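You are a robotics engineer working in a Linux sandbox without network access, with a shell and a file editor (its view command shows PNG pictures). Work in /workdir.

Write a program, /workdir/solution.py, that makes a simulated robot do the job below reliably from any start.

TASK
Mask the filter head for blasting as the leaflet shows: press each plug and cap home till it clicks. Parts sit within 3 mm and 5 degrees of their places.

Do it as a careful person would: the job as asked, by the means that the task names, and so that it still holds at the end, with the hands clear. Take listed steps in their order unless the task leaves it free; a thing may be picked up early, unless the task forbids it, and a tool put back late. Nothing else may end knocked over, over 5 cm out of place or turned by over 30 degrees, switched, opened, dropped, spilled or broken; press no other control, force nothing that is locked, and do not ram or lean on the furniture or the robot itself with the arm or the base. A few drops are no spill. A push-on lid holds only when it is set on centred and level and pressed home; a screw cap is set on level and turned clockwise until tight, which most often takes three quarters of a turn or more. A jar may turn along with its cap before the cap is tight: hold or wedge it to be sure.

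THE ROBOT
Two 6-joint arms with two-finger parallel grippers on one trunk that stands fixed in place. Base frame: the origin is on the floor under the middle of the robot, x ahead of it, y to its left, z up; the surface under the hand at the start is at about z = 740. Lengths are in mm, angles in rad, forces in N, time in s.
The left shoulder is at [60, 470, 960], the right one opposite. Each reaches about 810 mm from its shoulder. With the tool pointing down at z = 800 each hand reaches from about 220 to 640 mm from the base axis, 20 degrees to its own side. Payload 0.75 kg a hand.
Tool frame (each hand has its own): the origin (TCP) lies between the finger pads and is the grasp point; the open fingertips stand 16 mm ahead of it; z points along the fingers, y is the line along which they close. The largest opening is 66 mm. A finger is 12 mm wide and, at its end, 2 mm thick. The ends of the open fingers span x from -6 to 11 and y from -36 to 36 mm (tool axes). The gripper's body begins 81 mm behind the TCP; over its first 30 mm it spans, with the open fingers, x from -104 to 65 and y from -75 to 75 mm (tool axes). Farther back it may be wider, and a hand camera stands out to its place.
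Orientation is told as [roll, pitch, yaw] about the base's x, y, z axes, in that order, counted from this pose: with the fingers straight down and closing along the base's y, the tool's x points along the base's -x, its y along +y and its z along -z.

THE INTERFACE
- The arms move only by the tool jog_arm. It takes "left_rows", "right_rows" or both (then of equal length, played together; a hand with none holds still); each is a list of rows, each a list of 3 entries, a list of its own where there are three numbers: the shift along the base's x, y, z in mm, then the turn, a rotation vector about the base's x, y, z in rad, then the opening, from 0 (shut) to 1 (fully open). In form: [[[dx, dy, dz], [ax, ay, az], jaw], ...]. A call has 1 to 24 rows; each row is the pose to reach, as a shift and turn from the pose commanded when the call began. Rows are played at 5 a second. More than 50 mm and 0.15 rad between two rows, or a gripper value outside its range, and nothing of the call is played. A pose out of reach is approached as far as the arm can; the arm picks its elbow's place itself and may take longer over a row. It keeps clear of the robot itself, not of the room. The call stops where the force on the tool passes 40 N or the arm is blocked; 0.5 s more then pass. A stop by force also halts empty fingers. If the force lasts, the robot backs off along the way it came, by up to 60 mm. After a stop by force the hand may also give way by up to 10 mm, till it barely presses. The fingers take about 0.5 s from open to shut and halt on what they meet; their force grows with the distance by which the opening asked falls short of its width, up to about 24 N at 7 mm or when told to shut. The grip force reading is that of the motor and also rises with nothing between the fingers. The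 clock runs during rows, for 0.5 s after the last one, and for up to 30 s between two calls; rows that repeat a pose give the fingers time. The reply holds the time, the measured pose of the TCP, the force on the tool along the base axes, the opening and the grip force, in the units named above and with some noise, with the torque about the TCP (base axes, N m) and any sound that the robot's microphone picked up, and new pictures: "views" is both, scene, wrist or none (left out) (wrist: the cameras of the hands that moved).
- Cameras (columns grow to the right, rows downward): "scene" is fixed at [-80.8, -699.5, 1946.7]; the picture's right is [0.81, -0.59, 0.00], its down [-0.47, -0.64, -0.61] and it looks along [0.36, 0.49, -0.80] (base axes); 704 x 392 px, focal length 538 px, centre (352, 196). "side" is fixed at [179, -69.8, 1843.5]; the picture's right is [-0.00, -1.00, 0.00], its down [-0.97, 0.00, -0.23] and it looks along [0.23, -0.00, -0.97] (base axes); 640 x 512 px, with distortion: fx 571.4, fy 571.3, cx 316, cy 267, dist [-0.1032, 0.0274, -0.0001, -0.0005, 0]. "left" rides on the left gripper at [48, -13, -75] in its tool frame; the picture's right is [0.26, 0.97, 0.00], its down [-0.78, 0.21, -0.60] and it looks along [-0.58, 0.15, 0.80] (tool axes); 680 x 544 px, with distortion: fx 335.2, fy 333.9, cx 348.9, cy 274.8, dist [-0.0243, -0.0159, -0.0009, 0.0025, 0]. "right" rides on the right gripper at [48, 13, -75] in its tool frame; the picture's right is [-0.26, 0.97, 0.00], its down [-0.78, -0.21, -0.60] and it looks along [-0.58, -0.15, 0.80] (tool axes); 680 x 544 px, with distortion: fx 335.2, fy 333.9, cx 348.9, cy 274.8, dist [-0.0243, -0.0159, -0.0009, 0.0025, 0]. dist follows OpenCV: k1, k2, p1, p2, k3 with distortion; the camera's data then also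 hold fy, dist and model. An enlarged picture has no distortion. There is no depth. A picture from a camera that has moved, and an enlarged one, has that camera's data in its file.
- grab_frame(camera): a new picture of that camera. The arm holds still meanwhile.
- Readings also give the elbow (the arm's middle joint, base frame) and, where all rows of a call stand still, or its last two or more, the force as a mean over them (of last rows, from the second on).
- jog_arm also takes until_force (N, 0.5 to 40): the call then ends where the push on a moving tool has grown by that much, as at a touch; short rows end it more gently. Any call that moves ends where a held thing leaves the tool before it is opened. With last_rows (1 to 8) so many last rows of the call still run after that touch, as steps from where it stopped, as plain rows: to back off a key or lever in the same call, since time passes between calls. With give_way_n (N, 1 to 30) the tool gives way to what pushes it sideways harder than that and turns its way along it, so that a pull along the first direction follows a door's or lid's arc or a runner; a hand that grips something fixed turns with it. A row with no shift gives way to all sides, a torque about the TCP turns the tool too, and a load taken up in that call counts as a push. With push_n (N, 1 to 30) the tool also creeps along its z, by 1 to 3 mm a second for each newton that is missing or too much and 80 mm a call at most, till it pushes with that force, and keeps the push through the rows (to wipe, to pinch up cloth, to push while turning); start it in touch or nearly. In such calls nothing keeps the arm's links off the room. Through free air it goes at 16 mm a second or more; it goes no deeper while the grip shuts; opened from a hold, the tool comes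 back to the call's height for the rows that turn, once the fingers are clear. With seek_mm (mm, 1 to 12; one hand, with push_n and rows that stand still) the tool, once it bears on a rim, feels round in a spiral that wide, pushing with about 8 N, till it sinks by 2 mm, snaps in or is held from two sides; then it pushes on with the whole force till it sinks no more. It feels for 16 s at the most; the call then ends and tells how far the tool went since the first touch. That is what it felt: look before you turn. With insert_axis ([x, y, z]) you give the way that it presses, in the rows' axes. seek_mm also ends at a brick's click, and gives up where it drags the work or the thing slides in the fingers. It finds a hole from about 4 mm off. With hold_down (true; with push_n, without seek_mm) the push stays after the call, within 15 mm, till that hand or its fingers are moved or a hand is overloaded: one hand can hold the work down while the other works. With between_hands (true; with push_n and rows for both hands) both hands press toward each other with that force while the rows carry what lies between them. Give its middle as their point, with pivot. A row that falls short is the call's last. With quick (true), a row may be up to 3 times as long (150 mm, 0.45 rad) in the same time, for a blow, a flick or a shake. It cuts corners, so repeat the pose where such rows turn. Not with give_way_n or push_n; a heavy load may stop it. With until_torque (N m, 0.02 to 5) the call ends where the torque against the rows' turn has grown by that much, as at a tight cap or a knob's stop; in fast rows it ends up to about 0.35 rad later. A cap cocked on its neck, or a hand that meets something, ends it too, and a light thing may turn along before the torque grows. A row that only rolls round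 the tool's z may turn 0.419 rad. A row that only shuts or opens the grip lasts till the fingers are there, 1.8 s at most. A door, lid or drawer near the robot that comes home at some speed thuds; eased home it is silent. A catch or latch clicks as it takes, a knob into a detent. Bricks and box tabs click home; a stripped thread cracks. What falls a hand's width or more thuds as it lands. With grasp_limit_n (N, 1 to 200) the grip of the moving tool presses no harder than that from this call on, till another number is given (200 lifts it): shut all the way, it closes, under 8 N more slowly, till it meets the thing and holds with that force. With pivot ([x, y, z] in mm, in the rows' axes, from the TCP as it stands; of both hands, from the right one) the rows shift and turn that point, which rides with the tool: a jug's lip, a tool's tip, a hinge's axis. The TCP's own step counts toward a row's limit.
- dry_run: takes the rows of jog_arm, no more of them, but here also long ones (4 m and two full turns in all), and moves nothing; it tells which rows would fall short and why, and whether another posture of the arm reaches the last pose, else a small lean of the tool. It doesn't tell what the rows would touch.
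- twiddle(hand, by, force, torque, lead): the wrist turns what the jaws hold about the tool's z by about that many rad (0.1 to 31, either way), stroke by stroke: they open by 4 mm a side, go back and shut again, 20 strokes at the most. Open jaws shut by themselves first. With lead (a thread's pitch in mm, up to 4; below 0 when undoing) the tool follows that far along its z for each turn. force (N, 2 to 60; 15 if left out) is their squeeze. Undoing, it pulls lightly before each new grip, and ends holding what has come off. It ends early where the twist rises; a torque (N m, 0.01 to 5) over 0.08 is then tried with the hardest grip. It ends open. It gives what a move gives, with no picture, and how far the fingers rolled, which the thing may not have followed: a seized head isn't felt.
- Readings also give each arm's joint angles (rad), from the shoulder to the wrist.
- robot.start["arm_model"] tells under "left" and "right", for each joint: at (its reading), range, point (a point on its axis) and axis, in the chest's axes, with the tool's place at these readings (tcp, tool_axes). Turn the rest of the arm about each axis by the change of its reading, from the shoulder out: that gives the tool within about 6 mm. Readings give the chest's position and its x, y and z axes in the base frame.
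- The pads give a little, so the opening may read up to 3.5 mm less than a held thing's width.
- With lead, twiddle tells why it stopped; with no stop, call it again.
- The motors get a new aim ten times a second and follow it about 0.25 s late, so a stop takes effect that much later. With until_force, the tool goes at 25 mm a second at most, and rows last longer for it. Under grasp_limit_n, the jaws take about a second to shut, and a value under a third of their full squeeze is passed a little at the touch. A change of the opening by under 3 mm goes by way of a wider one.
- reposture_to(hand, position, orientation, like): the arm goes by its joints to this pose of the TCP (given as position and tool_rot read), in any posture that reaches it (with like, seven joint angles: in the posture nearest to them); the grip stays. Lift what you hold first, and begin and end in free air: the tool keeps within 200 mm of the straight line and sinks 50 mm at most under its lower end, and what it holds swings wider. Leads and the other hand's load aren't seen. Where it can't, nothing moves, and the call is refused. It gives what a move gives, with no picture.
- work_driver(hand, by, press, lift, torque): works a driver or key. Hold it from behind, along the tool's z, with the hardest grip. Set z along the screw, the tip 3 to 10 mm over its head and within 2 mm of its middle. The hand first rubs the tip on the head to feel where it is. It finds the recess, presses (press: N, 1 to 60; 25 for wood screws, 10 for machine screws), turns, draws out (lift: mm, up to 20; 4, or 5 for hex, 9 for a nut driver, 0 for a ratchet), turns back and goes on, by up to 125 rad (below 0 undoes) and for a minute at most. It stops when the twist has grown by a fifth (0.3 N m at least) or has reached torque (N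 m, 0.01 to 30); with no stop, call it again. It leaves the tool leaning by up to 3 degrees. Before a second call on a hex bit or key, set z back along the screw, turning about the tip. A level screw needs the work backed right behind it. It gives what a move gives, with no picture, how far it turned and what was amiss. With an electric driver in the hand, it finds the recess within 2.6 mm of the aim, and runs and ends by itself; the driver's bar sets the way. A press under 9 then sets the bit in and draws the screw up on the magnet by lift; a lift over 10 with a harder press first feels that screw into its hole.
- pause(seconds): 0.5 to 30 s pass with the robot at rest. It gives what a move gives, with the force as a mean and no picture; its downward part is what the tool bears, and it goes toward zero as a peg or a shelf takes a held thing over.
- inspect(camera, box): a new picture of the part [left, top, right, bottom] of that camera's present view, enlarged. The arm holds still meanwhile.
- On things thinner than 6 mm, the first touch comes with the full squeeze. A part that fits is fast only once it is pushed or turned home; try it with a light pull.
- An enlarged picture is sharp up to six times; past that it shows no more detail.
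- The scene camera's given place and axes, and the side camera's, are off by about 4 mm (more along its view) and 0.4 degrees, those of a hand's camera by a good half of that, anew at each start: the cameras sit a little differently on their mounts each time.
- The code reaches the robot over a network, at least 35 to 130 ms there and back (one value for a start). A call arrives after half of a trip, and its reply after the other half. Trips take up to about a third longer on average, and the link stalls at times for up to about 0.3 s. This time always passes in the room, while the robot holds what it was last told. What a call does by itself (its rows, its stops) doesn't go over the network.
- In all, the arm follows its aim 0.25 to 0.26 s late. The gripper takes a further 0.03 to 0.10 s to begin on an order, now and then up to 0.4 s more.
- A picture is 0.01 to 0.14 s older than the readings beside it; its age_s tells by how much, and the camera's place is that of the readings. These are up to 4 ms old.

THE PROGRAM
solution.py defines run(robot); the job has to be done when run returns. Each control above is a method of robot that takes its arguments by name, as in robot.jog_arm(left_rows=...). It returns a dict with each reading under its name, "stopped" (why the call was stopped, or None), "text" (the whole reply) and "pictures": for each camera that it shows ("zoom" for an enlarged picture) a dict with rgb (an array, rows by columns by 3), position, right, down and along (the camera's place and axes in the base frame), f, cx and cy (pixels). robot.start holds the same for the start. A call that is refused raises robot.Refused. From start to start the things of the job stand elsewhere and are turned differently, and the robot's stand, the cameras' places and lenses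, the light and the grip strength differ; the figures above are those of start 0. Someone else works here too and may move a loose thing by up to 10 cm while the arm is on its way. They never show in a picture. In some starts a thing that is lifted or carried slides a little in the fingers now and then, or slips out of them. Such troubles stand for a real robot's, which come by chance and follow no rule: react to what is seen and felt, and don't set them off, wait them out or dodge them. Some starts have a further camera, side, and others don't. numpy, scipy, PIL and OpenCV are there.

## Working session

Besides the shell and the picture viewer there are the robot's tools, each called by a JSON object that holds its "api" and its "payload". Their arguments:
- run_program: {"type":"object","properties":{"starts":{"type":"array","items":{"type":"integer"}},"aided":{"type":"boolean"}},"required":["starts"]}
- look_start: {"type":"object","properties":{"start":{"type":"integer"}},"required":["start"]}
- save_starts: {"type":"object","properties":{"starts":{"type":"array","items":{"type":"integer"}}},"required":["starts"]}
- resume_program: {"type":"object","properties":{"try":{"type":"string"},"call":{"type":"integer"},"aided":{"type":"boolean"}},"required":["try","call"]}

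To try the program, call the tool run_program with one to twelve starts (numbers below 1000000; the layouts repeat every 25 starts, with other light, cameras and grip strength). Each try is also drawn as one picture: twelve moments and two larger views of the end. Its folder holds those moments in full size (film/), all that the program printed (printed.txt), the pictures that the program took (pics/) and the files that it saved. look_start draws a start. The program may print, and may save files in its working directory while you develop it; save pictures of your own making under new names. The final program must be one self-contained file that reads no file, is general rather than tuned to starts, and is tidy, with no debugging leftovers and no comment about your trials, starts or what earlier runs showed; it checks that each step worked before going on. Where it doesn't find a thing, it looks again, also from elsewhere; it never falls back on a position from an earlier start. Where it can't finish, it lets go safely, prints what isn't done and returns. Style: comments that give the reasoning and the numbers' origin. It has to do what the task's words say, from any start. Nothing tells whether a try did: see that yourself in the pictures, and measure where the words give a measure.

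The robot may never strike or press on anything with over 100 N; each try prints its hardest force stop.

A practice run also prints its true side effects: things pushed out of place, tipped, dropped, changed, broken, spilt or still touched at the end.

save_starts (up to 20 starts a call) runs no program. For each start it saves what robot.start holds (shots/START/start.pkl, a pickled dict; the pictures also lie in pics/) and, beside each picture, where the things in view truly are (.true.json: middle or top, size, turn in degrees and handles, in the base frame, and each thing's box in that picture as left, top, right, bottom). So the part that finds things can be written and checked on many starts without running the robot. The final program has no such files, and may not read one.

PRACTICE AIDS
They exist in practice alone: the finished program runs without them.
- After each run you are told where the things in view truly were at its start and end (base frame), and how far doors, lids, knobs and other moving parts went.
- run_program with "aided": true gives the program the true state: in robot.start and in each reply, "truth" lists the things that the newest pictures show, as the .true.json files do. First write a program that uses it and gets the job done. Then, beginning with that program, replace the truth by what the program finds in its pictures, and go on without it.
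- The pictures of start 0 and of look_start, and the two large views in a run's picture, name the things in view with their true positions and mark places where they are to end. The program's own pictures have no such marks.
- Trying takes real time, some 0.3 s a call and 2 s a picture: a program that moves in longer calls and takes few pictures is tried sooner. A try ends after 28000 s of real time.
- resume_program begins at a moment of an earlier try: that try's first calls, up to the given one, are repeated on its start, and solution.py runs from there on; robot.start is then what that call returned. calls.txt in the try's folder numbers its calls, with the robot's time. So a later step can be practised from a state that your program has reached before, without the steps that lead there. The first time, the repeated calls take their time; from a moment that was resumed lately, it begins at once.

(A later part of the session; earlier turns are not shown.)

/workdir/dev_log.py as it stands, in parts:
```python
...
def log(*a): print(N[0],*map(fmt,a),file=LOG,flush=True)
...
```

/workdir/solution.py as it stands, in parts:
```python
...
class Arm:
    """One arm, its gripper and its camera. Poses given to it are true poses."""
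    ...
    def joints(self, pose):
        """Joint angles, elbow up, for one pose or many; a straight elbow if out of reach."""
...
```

View /workdir/v/leaflets.png

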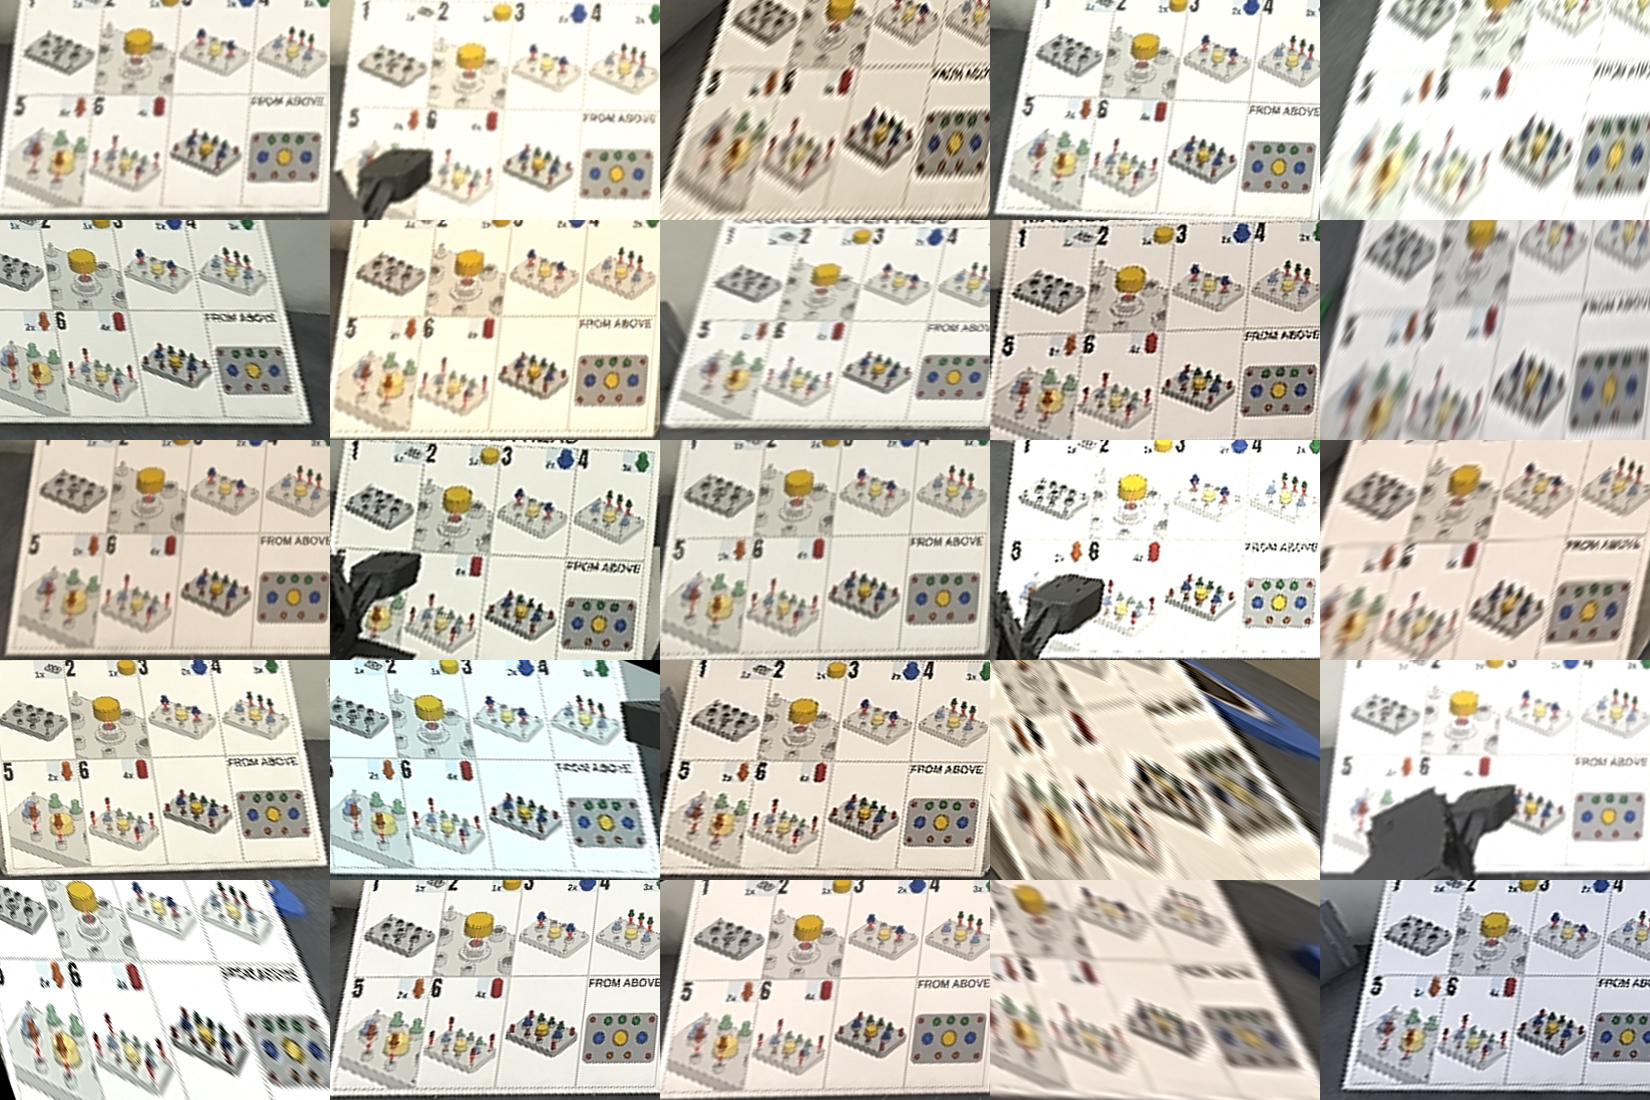

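{"api": "run_program", "payload": {"starts": [5000,5926,6852,7778,8704,9630,10556,11482,12408,13334,14260,15186], "aided": false}}

```text
start 5000: the program ran to its end; ended at 609 s after 366 calls; force stops 0; side effects: none; picture: runs/034_start5000/film.png
truly, at the start (base frame, mm): filter head middle [455.0, -17.0, 761.0], turned 171.0 degrees; yellow spigot cap middle [585.0, -256.0, 750.0], turned 173.0 degrees; blue masking plug middle [549.0, 365.0, 756.0], turned 63.0 degrees; blue masking plug middle [361.0, 178.0, 756.0], turned -175.0 degrees; green masking plug middle [378.0, 285.0, 756.0], turned -27.0 degrees; green masking plug middle [638.0, 335.0, 756.0], turned -76.0 degrees; green masking plug middle [674.0, 257.0, 756.0], turned 12.0 degrees; orange masking plug middle [619.0, -91.0, 756.0], turned -23.0 degrees; orange masking plug middle [670.0, 116.0, 756.0], turned 106.0 degrees; red stud cap middle [517.0, -142.0, 752.0], turned 88.0 degrees; red stud cap middle [469.0, -520.0, 752.0], turned 52.0 degrees; red stud cap middle [555.0, -418.0, 752.0], turned -112.0 degrees; red stud cap middle [417.0, -260.0, 752.0], turned -158.0 degrees; plug block middle [536.0, 231.0, 749.0], turned -90.0 degrees
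truly, at the end (base frame, mm): filter head middle [455.0, -17.0, 761.0], turned 171.0 degrees; yellow spigot cap middle [455.0, -17.0, 777.0], turned -164.0 degrees; blue masking plug middle [382.0, -5.0, 781.0], turned 26.0 degrees; blue masking plug middle [528.0, -29.0, 781.0], turned -107.0 degrees; green masking plug middle [399.0, -63.0, 781.0], turned -20.0 degrees; green masking plug middle [446.0, -74.0, 781.0], turned -105.0 degrees; green masking plug middle [494.0, -78.0, 781.0], turned -31.0 degrees; orange masking plug middle [434.0, 42.0, 781.0], turned -5.0 degrees; orange masking plug middle [493.0, 32.0, 781.0], turned 140.0 degrees; red stud cap middle [565.0, 24.0, 777.0], turned 38.0 degrees; red stud cap middle [546.0, -91.0, 777.0], turned 71.0 degrees; red stud cap middle [363.0, 57.0, 777.0], turned -56.0 degrees; red stud cap middle [345.0, -58.0, 777.0], turned -136.0 degrees; plug block middle [536.0, 231.0, 749.0], turned -90.0 degrees
After 1 parts: the blue plug has moved
All plugs and caps are home.

start 5926: the program ran to its end; ended at 579 s after 349 calls; force stops 0; side effects: none; picture: runs/034_start5926/film.png
truly, at the start (base frame, mm): filter head middle [420.0, 98.0, 761.0], turned -176.0 degrees; yellow spigot cap middle [419.0, -142.0, 750.0], turned -24.0 degrees; blue masking plug middle [343.0, 408.0, 756.0], turned 140.0 degrees; blue masking plug middle [316.0, 478.0, 756.0], turned 138.0 degrees; green masking plug middle [493.0, 232.0, 756.0], turned 156.0 degrees; green masking plug middle [384.0, 280.0, 756.0], turned -47.0 degrees; green masking plug middle [610.0, 500.0, 756.0], turned -1.0 degrees; orange masking plug middle [324.0, 313.0, 756.0], turned 32.0 degrees; orange masking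 plug middle [551.0, -51.0, 756.0], turned 79.0 degrees; red stud cap middle [586.0, 18.0, 752.0], turned -90.0 degrees; red stud cap middle [407.0, -310.0, 752.0], turned -180.0 degrees; red stud cap middle [486.0, -225.0, 752.0], turned -150.0 degrees; red stud cap middle [586.0, -309.0, 752.0], turned -70.0 degrees; plug block middle [486.0, 381.0, 749.0], turned -90.0 degrees; leaflet middle [761.0, 54.0, 873.0], turned -91.0 degrees
truly, at the end (base frame, mm): filter head middle [420.0, 97.0, 761.0], turned -176.0 degrees; yellow spigot cap middle [420.0, 97.0, 777.0], turned 32.0 degrees; blue masking plug middle [494.0, 103.0, 781.0], turned 113.0 degrees; blue masking plug middle [346.0, 92.0, 781.0], turned 80.0 degrees; green masking plug middle [425.0, 40.0, 781.0], turned 136.0 degrees; green masking plug middle [376.0, 40.0, 781.0], turned -64.0 degrees; green masking plug middle [472.0, 47.0, 781.0], turned -44.0 degrees; orange masking plug middle [446.0, 154.0, 781.0], turned 22.0 degrees; orange masking plug middle [386.0, 150.0, 781.0], turned 81.0 degrees; red stud cap middle [518.0, 163.0, 777.0], turned -134.0 degrees; red stud cap middle [323.0, 32.0, 777.0], turned -131.0 degrees; red stud cap middle [314.0, 148.0, 777.0], turned -174.0 degrees; red stud cap middle [526.0, 47.0, 777.0], turned 10.0 degrees; plug block middle [486.0, 381.0, 749.0], turned -90.0 degrees
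All plugs and caps are home.

start 6852: the program ran to its end; ended at 696 s after 406 calls; force stops 0; side effects: none; picture: runs/034_start6852/film.png
truly, at the start (base frame, mm): filter head middle [571.0, -8.0, 761.0], turned -88.0 degrees; yellow spigot cap middle [482.0, -187.0, 750.0], turned 28.0 degrees; blue masking plug middle [504.0, 449.0, 756.0], turned 77.0 degrees; blue masking plug middle [313.0, 308.0, 756.0], turned 173.0 degrees; green masking plug middle [668.0, 397.0, 756.0], turned -34.0 degrees; green masking plug middle [416.0, 150.0, 756.0], turned 81.0 degrees; green masking plug middle [396.0, 33.0, 756.0], turned -140.0 degrees; orange masking plug middle [557.0, 434.0, 756.0], turned 167.0 degrees; orange masking plug middle [654.0, 152.0, 756.0], turned 5.0 degrees; red stud cap middle [576.0, -248.0, 752.0], turned -89.0 degrees; red stud cap middle [451.0, -55.0, 752.0], turned -40.0 degrees; red stud cap middle [636.0, -326.0, 752.0], turned 168.0 degrees; red stud cap middle [708.0, -214.0, 752.0], turned 0.0 degrees
truly, at the end (base frame, mm): filter head middle [570.0, -8.0, 761.0], turned -88.0 degrees; yellow spigot cap middle [570.0, -8.0, 777.0], turned 107.0 degrees; blue masking plug middle [573.0, -82.0, 781.0], turned -19.0 degrees; blue masking plug middle [568.0, 66.0, 781.0], turned 117.0 degrees; green masking plug middle [623.0, 42.0, 781.0], turned -99.0 degrees; green masking plug middle [628.0, -6.0, 781.0], turned -24.0 degrees; green masking plug middle [626.0, -54.0, 781.0], turned -116.0 degrees; orange masking plug middle [514.0, 20.0, 781.0], turned 139.0 degrees; orange masking plug middle [516.0, -40.0, 781.0], turned -17.0 degrees; red stud cap middle [515.0, -112.0, 777.0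], turned -74.0 degrees; red stud cap middle [625.0, 96.0, 777.0], turned -15.0 degrees; red stud cap middle [631.0, -108.0, 777.0], turned -148.0 degrees; red stud cap middle [509.0, 92.0, 777.0], turned 31.0 degrees; plug block middle [536.0, 282.0, 749.0], turned -90.0 degrees
After 2 parts: the blue plug has moved
All plugs and caps are home.

start 7778: the program ran to its end; ended at 699 s after 423 calls; force stops 0; side effects: none; picture: runs/034_start7778/film.png
truly, at the start (base frame, mm): filter head middle [495.0, -150.0, 761.0], turned -90.0 degrees; yellow spigot cap middle [442.0, -471.0, 750.0], turned 149.0 degrees; blue masking plug middle [623.0, -13.0, 756.0], turned 129.0 degrees; blue masking plug middle [502.0, 303.0, 756.0], turned 155.0 degrees; green masking plug middle [328.0, -46.0, 756.0], turned 152.0 degrees; green masking plug middle [634.0, 45.0, 756.0], turned -130.0 degrees; green masking plug middle [629.0, -121.0, 756.0], turned -167.0 degrees; orange masking plug middle [330.0, -132.0, 756.0], turned -113.0 degrees; orange masking plug middle [340.0, -183.0, 756.0], turned -18.0 degrees; red stud cap middle [483.0, -312.0, 752.0], turned 158.0 degrees; red stud cap middle [556.0, -319.0, 752.0], turned 2.0 degrees; red stud cap middle [589.0, -404.0, 752.0], turned 97.0 degrees; red stud cap middle [361.0, -281.0, 752.0], turned 28.0 degrees; plug block middle [486.0, 131.0, 749.0], turned -90.0 degrees; leaflet middle [793.0, -237.0, 873.0], turned -86.0 degrees
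truly, at the end (base frame, mm): filter head middle [495.0, -150.0, 761.0], turned -90.0 degrees; yellow spigot cap middle [495.0, -150.0, 777.0], turned 171.0 degrees; blue masking plug middle [495.0, -224.0, 781.0], turned -160.0 degrees; blue masking plug middle [495.0, -76.0, 781.0], turned 53.0 degrees; green masking plug middle [549.0, -198.0, 781.0], turned 120.0 degrees; green masking plug middle [549.0, -102.0, 781.0], turned 122.0 degrees; green masking plug middle [553.0, -150.0, 781.0], turned -170.0 degrees; orange masking plug middle [440.0, -180.0, 781.0], turned -124.0 degrees; orange masking plug middle [440.0, -120.0, 781.0], turned -32.0 degrees; red stud cap middle [437.0, -252.0, 777.0], turned 164.0 degrees; red stud cap middle [553.0, -252.0, 777.0], turned 6.0 degrees; red stud cap middle [553.0, -48.0, 777.0], turned 124.0 degrees; red stud cap middle [437.0, -48.0, 777.0], turned 33.0 degrees
After 4 parts: the green plug isn't where it was seen
After 5 parts: as the green plug sits in the fingers, its place is out of reach
All plugs and caps are home.

start 8704: the program ran to its end; ended at 843 s after 463 calls; force stops 0; side effects: none; picture: runs/034_start8704/film.png
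truly, at the start (base frame, mm): filter head middle [495.0, -50.0, 761.0], turned -90.0 degrees; yellow spigot cap middle [564.0, -237.0, 750.0], turned -180.0 degrees; blue masking plug middle [596.0, 118.0, 756.0], turned 129.0 degrees; blue masking plug middle [312.0, 119.0, 756.0], turned -116.0 degrees; green masking plug middle [584.0, 247.0, 756.0], turned 2.0 degrees; green masking plug middle [682.0, 375.0, 756.0], turned 70.0 degrees; green masking plug middle [430.0, 411.0, 756.0], turned 143.0 degrees; orange masking plug middle [291.0, 25.0, 756.0], turned 24.0 degrees; orange masking plug middle [336.0, -122.0, 756.0], turned -166.0 degrees; red stud cap middle [309.0, -28.0, 752.0], turned -40.0 degrees; red stud cap middle [331.0, -324.0, 752.0], turned 176.0 degrees; red stud cap middle [574.0, -320.0, 752.0], turned -16.0 degrees; red stud cap middle [353.0, -255.0, 752.0], turned 46.0 degrees; plug block middle [486.0, 231.0, 749.0], turned -90.0 degrees
truly, at the end (base frame, mm): filter head middle [495.0, -50.0, 761.0], turned -90.0 degrees; yellow spigot cap middle [495.0, -50.0, 777.0], turned -158.0 degrees; blue masking plug middle [495.0, 24.0, 781.0], turned 116.0 degrees; blue masking plug middle [495.0, -124.0, 781.0], turned -147.0 degrees; green masking plug middle [553.0, -50.0, 781.0], turned -93.0 degrees; green masking plug middle [549.0, -98.0, 781.0], turned -4.0 degrees; green masking plug middle [549.0, -2.0, 781.0], turned 50.0 degrees; orange masking plug middle [440.0, -20.0, 781.0], turned 11.0 degrees; orange masking plug middle [440.0, -80.0, 781.0], turned -175.0 degrees; red stud cap middle [553.0, 52.0, 777.0], turned -12.0 degrees; red stud cap middle [553.0, -152.0, 777.0], turned -174.0 degrees; red stud cap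 middle [437.0, 52.0, 777.0], turned 23.0 degrees; red stud cap middle [437.0, -152.0, 777.0], turned 50.0 degrees; plug block middle [486.0, 231.0, 749.0], turned -90.0 degrees
After 5 parts: the fingers don't get down to the green plug
After 5 parts: the fingers don't get down to the green plug
After 5 parts: the fingers don't get down to the green plug
After 5 parts: the fingers don't get down to the green plug
After 5 parts: the fingers don't get down to the green plug
All plugs and caps are home.

start 9630: the program ran to its end; ended at 636 s after 384 calls; force stops 0; side effects: none; picture: runs/034_start9630/film.png
truly, at the start (base frame, mm): filter head middle [503.0, 113.0, 761.0], turned -91.0 degrees; yellow spigot cap middle [491.0, -197.0, 750.0], turned 109.0 degrees; blue masking plug middle [606.0, 375.0, 756.0], turned 50.0 degrees; blue masking plug middle [705.0, 432.0, 756.0], turned 151.0 degrees; green masking plug middle [622.0, 449.0, 756.0], turned -113.0 degrees; green masking plug middle [266.0, 278.0, 756.0], turned -157.0 degrees; green masking plug middle [338.0, 164.0, 756.0], turned -14.0 degrees; orange masking plug middle [364.0, 110.0, 756.0], turned -164.0 degrees; orange masking plug middle [614.0, 157.0, 756.0], turned 175.0 degrees; red stud cap middle [463.0, -139.0, 752.0], turned 163.0 degrees; red stud cap middle [512.0, -106.0, 752.0], turned -55.0 degrees; red stud cap middle [517.0, -63.0, 752.0], turned 150.0 degrees; red stud cap middle [311.0, -155.0, 752.0], turned -176.0 degrees; plug block middle [486.0, 431.0, 749.0], turned -90.0 degrees
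truly, at the end (base frame, mm): filter head middle [502.0, 113.0, 761.0], turned -91.0 degrees; yellow spigot cap middle [502.0, 113.0, 777.0], turned 46.0 degrees; blue masking plug middle [503.0, 187.0, 781.0], turned 23.0 degrees; blue masking plug middle [501.0, 39.0, 781.0], turned 112.0 degrees; green masking plug middle [556.0, 64.0, 781.0], turned -150.0 degrees; green masking plug middle [557.0, 160.0, 781.0], turned -139.0 degrees; green masking plug middle [560.0, 112.0, 781.0], turned 21.0 degrees; orange masking plug middle [448.0, 144.0, 781.0], turned -151.0 degrees; orange masking plug middle [447.0, 84.0, 781.0], turned 156.0 degrees; red stud cap middle [443.0, 12.0, 777.0], turned 180.0 degrees; red stud cap middle [559.0, 10.0, 777.0], turned 3.0 degrees; red stud cap middle [562.0, 214.0, 777.0], turned 101.0 degrees; red stud cap middle [446.0, 216.0, 777.0], turned -113.0 degrees; plug block middle [486.0, 431.0, 749.0], turned -90.0 degrees
All plugs and caps are home.

start 10556: the program ran to its end; ended at 744 s after 444 calls; force stops 0; side effects: none; picture: runs/034_start10556/film.png
truly, at the start (base frame, mm): filter head middle [573.0, -7.0, 761.0], turned -80.0 degrees; yellow spigot cap middle [410.0, -79.0, 750.0], turned 41.0 degrees; blue masking plug middle [363.0, 345.0, 756.0], turned 118.0 degrees; blue masking plug middle [616.0, 293.0, 756.0], turned 15.0 degrees; green masking plug middle [674.0, 206.0, 756.0], turned 11.0 degrees; green masking plug middle [398.0, 330.0, 751.0], turned 110.0 degrees; green masking plug middle [332.0, 61.0, 756.0], turned 124.0 degrees; orange masking plug middle [395.0, -11.0, 756.0], turned -71.0 degrees; orange masking plug middle [404.0, 436.0, 756.0],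 turned 92.0 degrees; red stud cap middle [334.0, -239.0, 752.0], turned 128.0 degrees; red stud cap middle [559.0, -179.0, 752.0], turned -156.0 degrees; red stud cap middle [499.0, -274.0, 752.0], turned -37.0 degrees; red stud cap middle [609.0, -254.0, 752.0], turned 71.0 degrees; plug block middle [515.0, 272.0, 749.0], turned -92.0 degrees
truly, at the end (base frame, mm): filter head middle [573.0, -7.0, 761.0], turned -80.0 degrees; yellow spigot cap middle [573.0, -7.0, 777.0], turned -10.0 degrees; blue masking plug middle [560.0, 66.0, 781.0], turned 145.0 degrees; blue masking plug middle [585.0, -80.0, 781.0], turned -40.0 degrees; green masking plug middle [630.0, 3.0, 781.0], turned -30.0 degrees; green masking plug middle [617.0, 49.0, 781.0], turned -131.0 degrees; green masking plug middle [634.0, -45.0, 781.0], turned 69.0 degrees; orange masking plug middle [524.0, -46.0, 781.0], turned -86.0 degrees; orange masking plug middle [513.0, 13.0, 781.0], turned 29.0 degrees; red stud cap middle [612.0, 103.0, 777.0], turned 132.0 degrees; red stud cap middle [647.0, -98.0, 777.0], turned -133.0 degrees; red stud cap middle [533.0, -118.0, 777.0], turned -30.0 degrees; red stud cap middle [498.0, 83.0, 777.0], turned 148.0 degrees; plug block middle [515.0, 272.0, 749.0], turned -92.0 degrees
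All plugs and caps are home.

start 11482: the program ran to its end; ended at 702 s after 416 calls; force stops 0; side effects: none; picture: runs/034_start11482/film.png
truly, at the start (base frame, mm): filter head middle [536.0, -110.0, 761.0], turned -90.0 degrees; yellow spigot cap middle [326.0, -213.0, 750.0], turned -111.0 degrees; blue masking plug middle [630.0, 123.0, 756.0], turned 28.0 degrees; blue masking plug middle [310.0, 93.0, 756.0], turned 146.0 degrees; green masking plug middle [717.0, 366.0, 756.0], turned -90.0 degrees; green masking plug middle [431.0, 65.0, 756.0], turned 66.0 degrees; green masking plug middle [639.0, 454.0, 756.0], turned -89.0 degrees; orange masking plug middle [370.0, 269.0, 756.0], turned -70.0 degrees; orange masking plug middle [540.0, 66.0, 756.0], turned 62.0 degrees; red stud cap middle [384.0, -225.0, 752.0], turned -12.0 degrees; red stud cap middle [444.0, -471.0, 752.0], turned 66.0 degrees; red stud cap middle [505.0, -286.0, 752.0], turned -24.0 degrees; red stud cap middle [540.0, -372.0, 752.0], turned 104.0 degrees; plug block middle [536.0, 281.0, 749.0], turned -90.0 degrees
truly, at the end (base frame, mm): filter head middle [536.0, -110.0, 761.0], turned -90.0 degrees; yellow spigot cap middle [536.0, -110.0, 777.0], turned -113.0 degrees; blue masking plug middle [536.0, -36.0, 781.0], turned 5.0 degrees; blue masking plug middle [536.0, -184.0, 781.0], turned 108.0 degrees; green masking plug middle [590.0, -62.0, 781.0], turned -179.0 degrees; green masking plug middle [590.0, -158.0, 781.0], turned 36.0 degrees; green masking plug middle [594.0, -110.0, 781.0], turned -157.0 degrees; orange masking plug middle [481.0, -80.0, 781.0], turned -17.0 degrees; orange masking plug middle [481.0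, -140.0, 781.0], turned -21.0 degrees; red stud cap middle [594.0, -212.0, 777.0], turned -35.0 degrees; red stud cap middle [478.0, -212.0, 777.0], turned 102.0 degrees; red stud cap middle [478.0, -8.0, 777.0], turned -11.0 degrees; red stud cap middle [594.0, -8.0, 777.0], turned -155.0 degrees; plug block middle [536.0, 281.0, 749.0], turned -90.0 degrees
All plugs and caps are home.

start 12408: the program ran to its end; ended at 743 s after 451 calls; force stops 0; side effects: none; picture: runs/034_start12408/film.png
truly, at the start (base frame, mm): filter head middle [569.0, -19.0, 761.0], turned -92.0 degrees; yellow spigot cap middle [484.0, -232.0, 750.0], turned -155.0 degrees; blue masking plug middle [720.0, 194.0, 756.0], turned -99.0 degrees; blue masking plug middle [309.0, 332.0, 756.0], turned -129.0 degrees; green masking plug middle [396.0, 294.0, 756.0], turned -176.0 degrees; green masking plug middle [648.0, 201.0, 756.0], turned 136.0 degrees; green masking plug middle [274.0, 116.0, 756.0], turned -103.0 degrees; orange masking plug middle [664.0, 397.0, 756.0], turned 58.0 degrees; orange masking plug middle [434.0, 49.0, 756.0], turned 118.0 degrees; red stud cap middle [389.0, -279.0, 752.0], turned -115.0 degrees; red stud cap middle [484.0, -372.0, 752.0], turned -111.0 degrees; red stud cap middle [681.0, -432.0, 752.0], turned -90.0 degrees; red stud cap middle [402.0, -38.0, 752.0], turned -11.0 degrees; plug block middle [536.0, 282.0, 749.0], turned -90.0 degrees
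truly, at the end (base frame, mm): filter head middle [569.0, -20.0, 761.0], turned -92.0 degrees; yellow spigot cap middle [569.0, -20.0, 777.0], turned -101.0 degrees; blue masking plug middle [567.0, -94.0, 781.0], turned 169.0 degrees; blue masking plug middle [571.0, 54.0, 781.0], turned 156.0 degrees; green masking plug middle [627.0, -21.0, 781.0], turned 104.0 degrees; green masking plug middle [624.0, 27.0, 781.0], turned 90.0 degrees; green masking plug middle [621.0, -69.0, 781.0], turned -156.0 degrees; orange masking plug middle [515.0, 12.0, 781.0], turned 23.0 degrees; orange masking plug middle [513.0, -48.0, 781.0], turned 106.0 degrees; red stud cap middle [508.0, -120.0, 777.0], turned -134.0 degrees; red stud cap middle [624.0, -123.0, 777.0], turned -51.0 degrees; red stud cap middle [514.0, 84.0, 777.0], turned -17.0 degrees; red stud cap middle [630.0, 81.0, 777.0], turned 32.0 degrees; plug block middle [536.0, 282.0, 749.0], turned -90.0 degrees
After 2 parts: the blue plug isn't where it was seen
All plugs and caps are home.

start 13334: the program ran to its end; ended at 674 s after 410 calls; force stops 0; side effects: none; picture: runs/034_start13334/film.png
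truly, at the start (base frame, mm): filter head middle [530.0, -36.0, 761.0], turned -83.0 degrees; yellow spigot cap middle [433.0, -426.0, 750.0], turned 55.0 degrees; blue masking plug middle [559.0, 396.0, 756.0], turned -31.0 degrees; blue masking plug middle [661.0, 275.0, 756.0], turned -89.0 degrees; green masking plug middle [479.0, 428.0, 756.0], turned -87.0 degrees; green masking plug middle [697.0, 163.0, 756.0], turned -75.0 degrees; green masking plug middle [345.0, -40.0, 756.0], turned -170.0 degrees; orange masking plug middle [370.0, 56.0, 756.0], turned 12.0 degrees; orange masking plug middle [601.0, 214.0, 756.0], turned -100.0 degrees; red stud cap middle [516.0, -328.0, 752.0], turned -99.0 degrees; red stud cap middle [562.0, -204.0, 752.0], turned 138.0 degrees; red stud cap middle [497.0, -206.0, 752.0], turned -93.0 degrees; red stud cap middle [396.0, -303.0, 752.0], turned 105.0 degrees; plug block middle [486.0, 231.0, 749.0], turned -90.0 degrees; leaflet middle [742.0, -156.0, 873.0], turned -89.0 degrees
truly, at the end (base frame, mm): filter head middle [529.0, -36.0, 761.0], turned -84.0 degrees; yellow spigot cap middle [529.0, -36.0, 777.0], turned 44.0 degrees; blue masking plug middle [538.0, -110.0, 781.0], turned 24.0 degrees; blue masking plug middle [521.0, 37.0, 781.0], turned -123.0 degrees; green masking plug middle [587.0, -29.0, 781.0], turned 143.0 degrees; green masking plug middle [577.0, 18.0, 781.0], turned -81.0 degrees; green masking plug middle [588.0, -78.0, 781.0], turned -173.0 degrees; orange masking plug middle [471.0, -12.0, 781.0], turned 13.0 degrees; orange masking plug middle [478.0, -72.0, 781.0], turned -115.0 degrees; red stud cap middle [483.0, -144.0, 777.0], turned -83.0 degrees; red stud cap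 middle [460.0, 59.0, 777.0], turned 166.0 degrees; red stud cap middle [598.0, -131.0, 777.0], turned -95.0 degrees; red stud cap middle [575.0, 72.0, 777.0], turned 139.0 degrees; plug block middle [486.0, 231.0, 749.0], turned -90.0 degrees
All plugs and caps are home.

start 14260: the program ran to its end; ended at 638 s after 387 calls; force stops 0; side effects: none; picture: runs/034_start14260/film.png
truly, at the start (base frame, mm): filter head middle [499.0, 53.0, 761.0], turned -27.0 degrees; yellow spigot cap middle [579.0, -143.0, 750.0], turned 149.0 degrees; blue masking plug middle [666.0, 290.0, 756.0], turned -149.0 degrees; blue masking plug middle [378.0, 355.0, 756.0], turned -147.0 degrees; green masking plug middle [699.0, 350.0, 756.0], turned -80.0 degrees; green masking plug middle [589.0, 443.0, 756.0], turned 79.0 degrees; green masking plug middle [292.0, 410.0, 756.0], turned -74.0 degrees; orange masking plug middle [354.0, 206.0, 756.0], turned -3.0 degrees; orange masking plug middle [628.0, 392.0, 756.0], turned -91.0 degrees; red stud cap middle [612.0, -303.0, 752.0], turned -50.0 degrees; red stud cap middle [379.0, -200.0, 752.0], turned 109.0 degrees; red stud cap middle [516.0, -230.0, 752.0], turned -140.0 degrees; red stud cap middle [326.0, -207.0, 752.0], turned -166.0 degrees
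truly, at the end (base frame, mm): filter head middle [499.0, 53.0, 761.0], turned -27.0 degrees; yellow spigot cap middle [499.0, 53.0, 777.0], turned 173.0 degrees; blue masking plug middle [565.0, 20.0, 781.0], turned 179.0 degrees; blue masking plug middle [432.0, 86.0, 781.0], turned -173.0 degrees; green masking plug middle [566.0, 80.0, 781.0], turned -109.0 degrees; green masking plug middle [525.0, 105.0, 781.0], turned 43.0 degrees; green masking plug middle [480.0, 123.0, 781.0], turned -102.0 degrees; orange masking plug middle [447.0, 17.0, 781.0], turned -24.0 degrees; orange masking plug middle [501.0, -10.0, 781.0], turned -136.0 degrees; red stud cap middle [434.0, 151.0, 777.0], turned 62.0 degrees; red stud cap middle [381.0, 47.0, 777.0], turned 119.0 degrees; red stud cap middle [563.0, -45.0, 777.0], turned -108.0 degrees; red stud cap middle [616.0, 59.0, 777.0], turned -120.0 degrees; plug block middle [486.0, 331.0, 749.0], turned -90.0 degrees
After 4 parts: the green plug has moved
All plugs and caps are home.

start 15186: the program ran to its end; ended at 591 s after 370 calls; force stops 0; side effects: none; picture: runs/034_start15186/film.png
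truly, at the start (base frame, mm): filter head middle [422.0, -150.0, 761.0], turned 16.0 degrees; yellow spigot cap middle [621.0, -570.0, 750.0], turned -120.0 degrees; blue masking plug middle [634.0, 192.0, 756.0], turned -70.0 degrees; blue masking plug middle [422.0, 297.0, 756.0], turned 45.0 degrees; green masking plug middle [345.0, 203.0, 756.0], turned 75.0 degrees; green masking plug middle [607.0, 93.0, 756.0], turned 56.0 degrees; green masking plug middle [393.0, 126.0, 756.0], turned 172.0 degrees; orange masking plug middle [349.0, 90.0, 756.0], turned -115.0 degrees; orange masking plug middle [580.0, -308.0, 756.0], turned 31.0 degrees; red stud cap middle [625.0, -210.0, 752.0], turned 33.0 degrees; red stud cap middle [505.0, -354.0, 752.0], turned -61.0 degrees; red stud cap middle [479.0, -291.0, 752.0], turned 104.0 degrees; red stud cap middle [312.0, -392.0, 752.0], turned -159.0 degrees; plug block middle [486.0, 132.0, 749.0], turned -90.0 degrees; leaflet middle [755.0, -208.0, 873.0], turned -90.0 degrees
truly, at the end (base frame, mm): filter head middle [422.0, -149.0, 761.0], turned 16.0 degrees; yellow spigot cap middle [422.0, -149.0, 777.0], turned -73.0 degrees; blue masking plug middle [351.0, -170.0, 781.0], turned -127.0 degrees; blue masking plug middle [493.0, -129.0, 781.0], turned 117.0 degrees; green masking plug middle [406.0, -94.0, 781.0], turned 18.0 degrees; green masking plug middle [453.0, -84.0, 781.0], turned 33.0 degrees; green masking plug middle [361.0, -111.0, 781.0], turned 135.0 degrees; orange masking plug middle [466.0, -194.0, 781.0], turned -150.0 degrees; orange masking plug middle [409.0, -211.0, 781.0], turned 50.0 degrees; red stud cap middle [503.0, -65.0, 777.0], turned 50.0 degrees; red stud cap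 middle [536.0, -176.0, 777.0], turned -55.0 degrees; red stud cap middle [308.0, -122.0, 777.0], turned 144.0 degrees; red stud cap middle [340.0, -234.0, 777.0], turned -108.0 degrees
All plugs and caps are home.
```

```bash
cd /workdir && sed -n '150,300p' runs/034_start8704/calls.txt | cut -c1-150 | head -70; ls runs/034_start8704/pics | grep png | sed -n '45,100p' | tr '\n' ' '
```

```text
150 267.2 s jog_arm
151 268.0 s jog_arm
152 274.2 s jog_arm
153 275.1 s jog_arm
154 277.4 s jog_arm
155 279.4 s jog_arm
156 279.6 s inspect
157 281.8 s jog_arm
158 283.8 s jog_arm
159 285.5 s jog_arm
160 286.5 s jog_arm
161 287.8 s jog_arm
162 288.6 s reposture_to
163 289.9 s jog_arm
164 295.2 s jog_arm
165 298.6 s jog_arm
166 302.2 s jog_arm
167 302.3 s grab_frame
168 302.4 s grab_frame
169 305.7 s jog_arm
170 309.1 s jog_arm
171 318.8 s jog_arm
172 319.7 s jog_arm
173 322.3 s jog_arm
174 324.4 s jog_arm
175 324.5 s inspect
176 326.7 s jog_arm
177 328.4 s jog_arm
178 329.4 s jog_arm
179 330.7 s jog_arm
180 331.5 s reposture_to
181 332.8 s jog_arm
182 338.1 s jog_arm
183 341.3 s jog_arm
184 344.5 s jog_arm
185 344.7 s grab_frame
186 344.8 s grab_frame
187 348.3 s jog_arm
188 351.8 s jog_arm
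189 361.8 s jog_arm
190 362.6 s jog_arm
191 365.4 s jog_arm
192 367.4 s jog_arm
193 367.6 s inspect
194 369.8 s jog_arm
195 371.8 s jog_arm
196 373.4 s jog_arm
197 374.5 s jog_arm
198 376.1 s jog_arm
199 377.0 s reposture_to
200 378.2 s jog_arm
201 383.5 s jog_arm
202 386.8 s jog_arm
203 390.2 s jog_arm
204 390.4 s grab_frame
205 390.6 s grab_frame
206 394.0 s jog_arm
207 397.3 s jog_arm
208 406.7 s jog_arm
209 407.6 s jog_arm
210 410.1 s jog_arm
211 412.1 s jog_arm
212 412.2 s inspect
213 414.5 s jog_arm
214 416.2 s jog_arm
215 417.3 s jog_arm
216 418.5 s jog_arm
217 419.4 s reposture_to
218 420.6 s jog_arm
219 425.9 s jog_arm
206_left.png 209_zoom.png 220_scene.png 221_side.png 225_left.png 229_zoom.png 241_scene.png 242_side.png 246_left.png 250_zoom.png 260_scene.png 261_side.png 265_left.png 268_zoom.png 281_scene.png 282_side.png 286_left.png 289_zoom.png 296_zoom.png 311_right.png 314_zoom.png 320_zoom.png 322_right.png 325_right.png 335_right.png 337_right.png 340_zoom.png 346_zoom.png 348_right.png 352_right.png 361_right.png 363_right.png 366_zoom.png 372_zoom.png 375_right.png 378_right.png 386_right.png 388_right.png 391_zoom.png 397_zoom.png 400_right.png 403_right.png 415_right.png 417_right.png 420_zoom.png 427_zoom.png 429_right.png 432_right.png 444_right.png 446_right.png 450_zoom.png 457_zoom.png 459_right.png 462_right.png 473_right.png 478_left.png 
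```

View /workdir/runs/034_start8704/film.png

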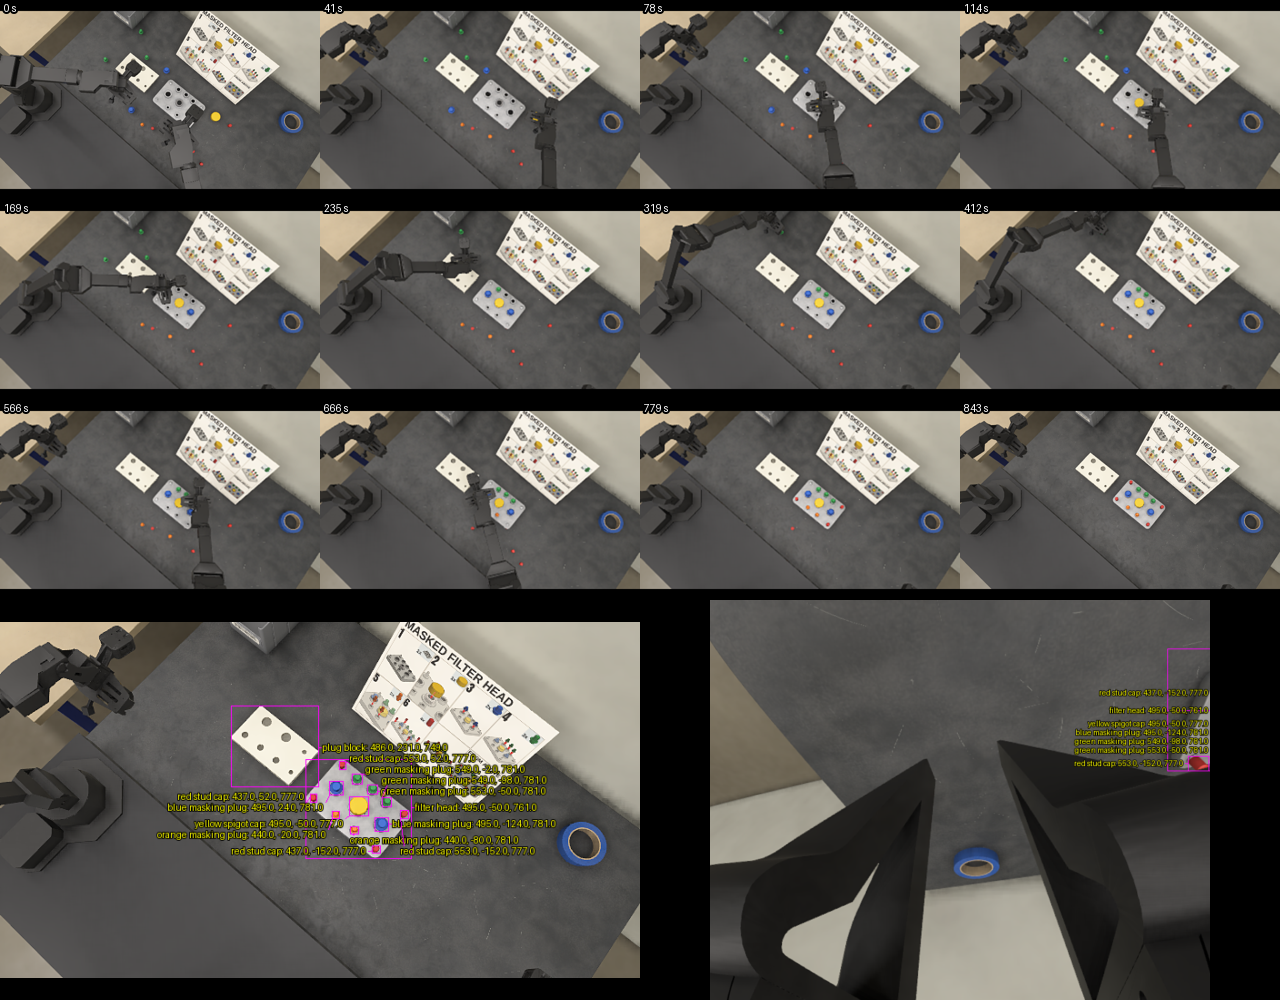

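```bash
cd /workdir && ls runs/034_start8704/film; python3 - <<'E'
import cv2,numpy as np,glob
d='runs/034_start8704/'
f=sorted(glob.glob(d+'film/*.png'))
ims=[cv2.resize(cv2.imread(f[i])[0:170,130:400],(680,428),interpolation=cv2.INTER_CUBIC) for i in (6,7)]
b=[cv2.resize(cv2.imread(d+'pics/'+n),(680,544)) for n in ('225_left.png','221_side.png')]
cv2.imwrite('v/a.png',np.vstack([np.hstack(ims),np.hstack(b)]))
E
```

```text
00_0s.png
01_41s.png
02_78s.png
03_114s.png
04_169s.png
05_235s.png
06_319s.png
07_412s.png
08_566s.png
09_666s.png
10_779s.png
11_843s.png
```

View /workdir/v/a.png

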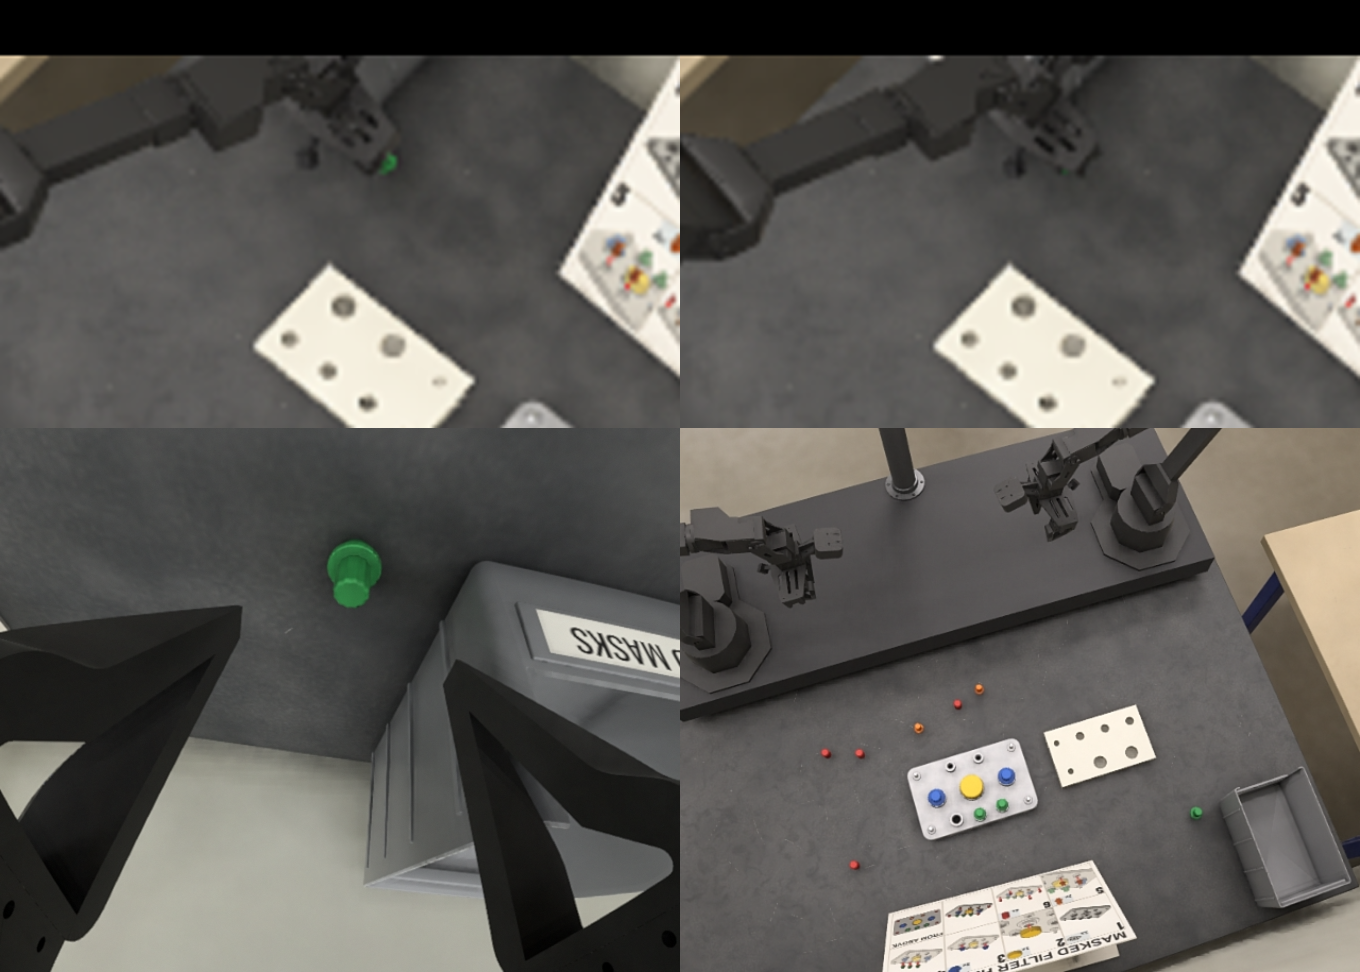

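```bash
cd /workdir && cat > dev_force.py <<'E'

_gl2=Arm.glide
def glide(self,poses,push=0.,*a):
    f0=np.array(self.reply[self.side+'_ft_force']);_gl2(self,poses,push,*a)
    if not push: log('   glide miss',(self.pose-poses[-1])[:3,3],'dq',(self.angles-self.joints(poses[-1]))*1e3,'F',f0,np.array(self.reply[self.side+'_ft_force']),'T',np.array(self.reply[self.side+'_wrist_torque'])*10)
Arm.glide=glide
E
cat src/p*.py dev_log.py dev_force.py > solution.py
```

```text
(no output)
```

{"api": "run_program", "payload": {"starts": [8704,7778], "aided": true}}

```text
start 8704: the program ran to its end; ended at 730 s after 418 calls; force stops 0; side effects: none; picture: runs/035_start8704/film.png
truly, at the start (base frame, mm): filter head middle [495.0, -50.0, 761.0], turned -90.0 degrees; yellow spigot cap middle [564.0, -237.0, 750.0], turned -180.0 degrees; blue masking plug middle [596.0, 118.0, 756.0], turned 129.0 degrees; blue masking plug middle [312.0, 119.0, 756.0], turned -116.0 degrees; green masking plug middle [584.0, 247.0, 756.0], turned 2.0 degrees; green masking plug middle [682.0, 375.0, 756.0], turned 70.0 degrees; green masking plug middle [430.0, 411.0, 756.0], turned 143.0 degrees; orange masking plug middle [291.0, 25.0, 756.0], turned 24.0 degrees; orange masking plug middle [336.0, -122.0, 756.0], turned -166.0 degrees; red stud cap middle [309.0, -28.0, 752.0], turned -40.0 degrees; red stud cap middle [331.0, -324.0, 752.0], turned 176.0 degrees; red stud cap middle [574.0, -320.0, 752.0], turned -16.0 degrees; red stud cap middle [353.0, -255.0, 752.0], turned 46.0 degrees; plug block middle [486.0, 231.0, 749.0], turned -90.0 degrees
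truly, at the end (base frame, mm): filter head middle [495.0, -50.0, 761.0], turned -90.0 degrees; yellow spigot cap middle [495.0, -50.0, 777.0], turned -157.0 degrees; blue masking plug middle [495.0, 24.0, 781.0], turned 115.0 degrees; blue masking plug middle [495.0, -124.0, 781.0], turned -143.0 degrees; green masking plug middle [553.0, -50.0, 781.0], turned -91.0 degrees; green masking plug middle [549.0, -98.0, 781.0], turned 1.0 degrees; green masking plug middle [549.0, -2.0, 781.0], turned 38.0 degrees; orange masking plug middle [440.0, -80.0, 781.0], turned 0.0 degrees; orange masking plug middle [440.0, -20.0, 781.0], turned -169.0 degrees; red stud cap middle [553.0, 52.0, 777.0], turned -15.0 degrees; red stud cap middle [437.0, -152.0, 777.0], turned 177.0 degrees; red stud cap middle [437.0, 52.0, 777.0], turned 25.0 degrees; red stud cap middle [553.0, -152.0, 777.0], turned 56.0 degrees; plug block middle [486.0, 231.0, 749.0], turned -90.0 degrees
After 5 parts: the fingers don't get down to the green plug
After 5 parts: the fingers don't get down to the green plug
All plugs and caps are home.

start 7778: the program ran to its end; ended at 663 s after 409 calls; force stops 0; side effects: none; picture: runs/035_start7778/film.png
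truly, at the start (base frame, mm): filter head middle [495.0, -150.0, 761.0], turned -90.0 degrees; yellow spigot cap middle [442.0, -471.0, 750.0], turned 149.0 degrees; blue masking plug middle [623.0, -13.0, 756.0], turned 129.0 degrees; blue masking plug middle [502.0, 303.0, 756.0], turned 155.0 degrees; green masking plug middle [328.0, -46.0, 756.0], turned 152.0 degrees; green masking plug middle [634.0, 45.0, 756.0], turned -130.0 degrees; green masking plug middle [629.0, -121.0, 756.0], turned -167.0 degrees; orange masking plug middle [330.0, -132.0, 756.0], turned -113.0 degrees; orange masking plug middle [340.0, -183.0, 756.0], turned -18.0 degrees; red stud cap middle [483.0, -312.0, 752.0], turned 158.0 degrees; red stud cap middle [556.0, -319.0, 752.0], turned 2.0 degrees; red stud cap middle [589.0, -404.0, 752.0], turned 97.0 degrees; red stud cap middle [361.0, -281.0, 752.0], turned 28.0 degrees; plug block middle [486.0, 131.0, 749.0], turned -90.0 degrees; leaflet middle [793.0, -237.0, 873.0], turned -86.0 degrees
truly, at the end (base frame, mm): filter head middle [495.0, -150.0, 761.0], turned -90.0 degrees; yellow spigot cap middle [495.0, -150.0, 777.0], turned 170.0 degrees; blue masking plug middle [495.0, -224.0, 781.0], turned 47.0 degrees; blue masking plug middle [495.0, -76.0, 781.0], turned 53.0 degrees; green masking plug middle [549.0, -198.0, 781.0], turned 123.0 degrees; green masking plug middle [549.0, -102.0, 781.0], turned 135.0 degrees; green masking plug middle [553.0, -150.0, 781.0], turned -170.0 degrees; orange masking plug middle [440.0, -120.0, 781.0], turned -118.0 degrees; orange masking plug middle [440.0, -180.0, 781.0], turned -28.0 degrees; red stud cap middle [437.0, -252.0, 777.0], turned 153.0 degrees; red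 stud cap middle [553.0, -252.0, 777.0], turned 8.0 degrees; red stud cap middle [552.0, -48.0, 777.0], turned 126.0 degrees; red stud cap middle [436.0, -48.0, 777.0], turned 34.0 degrees
After 5 parts: as the green plug sits in the fingers, its place is out of reach
All plugs and caps are home.
```

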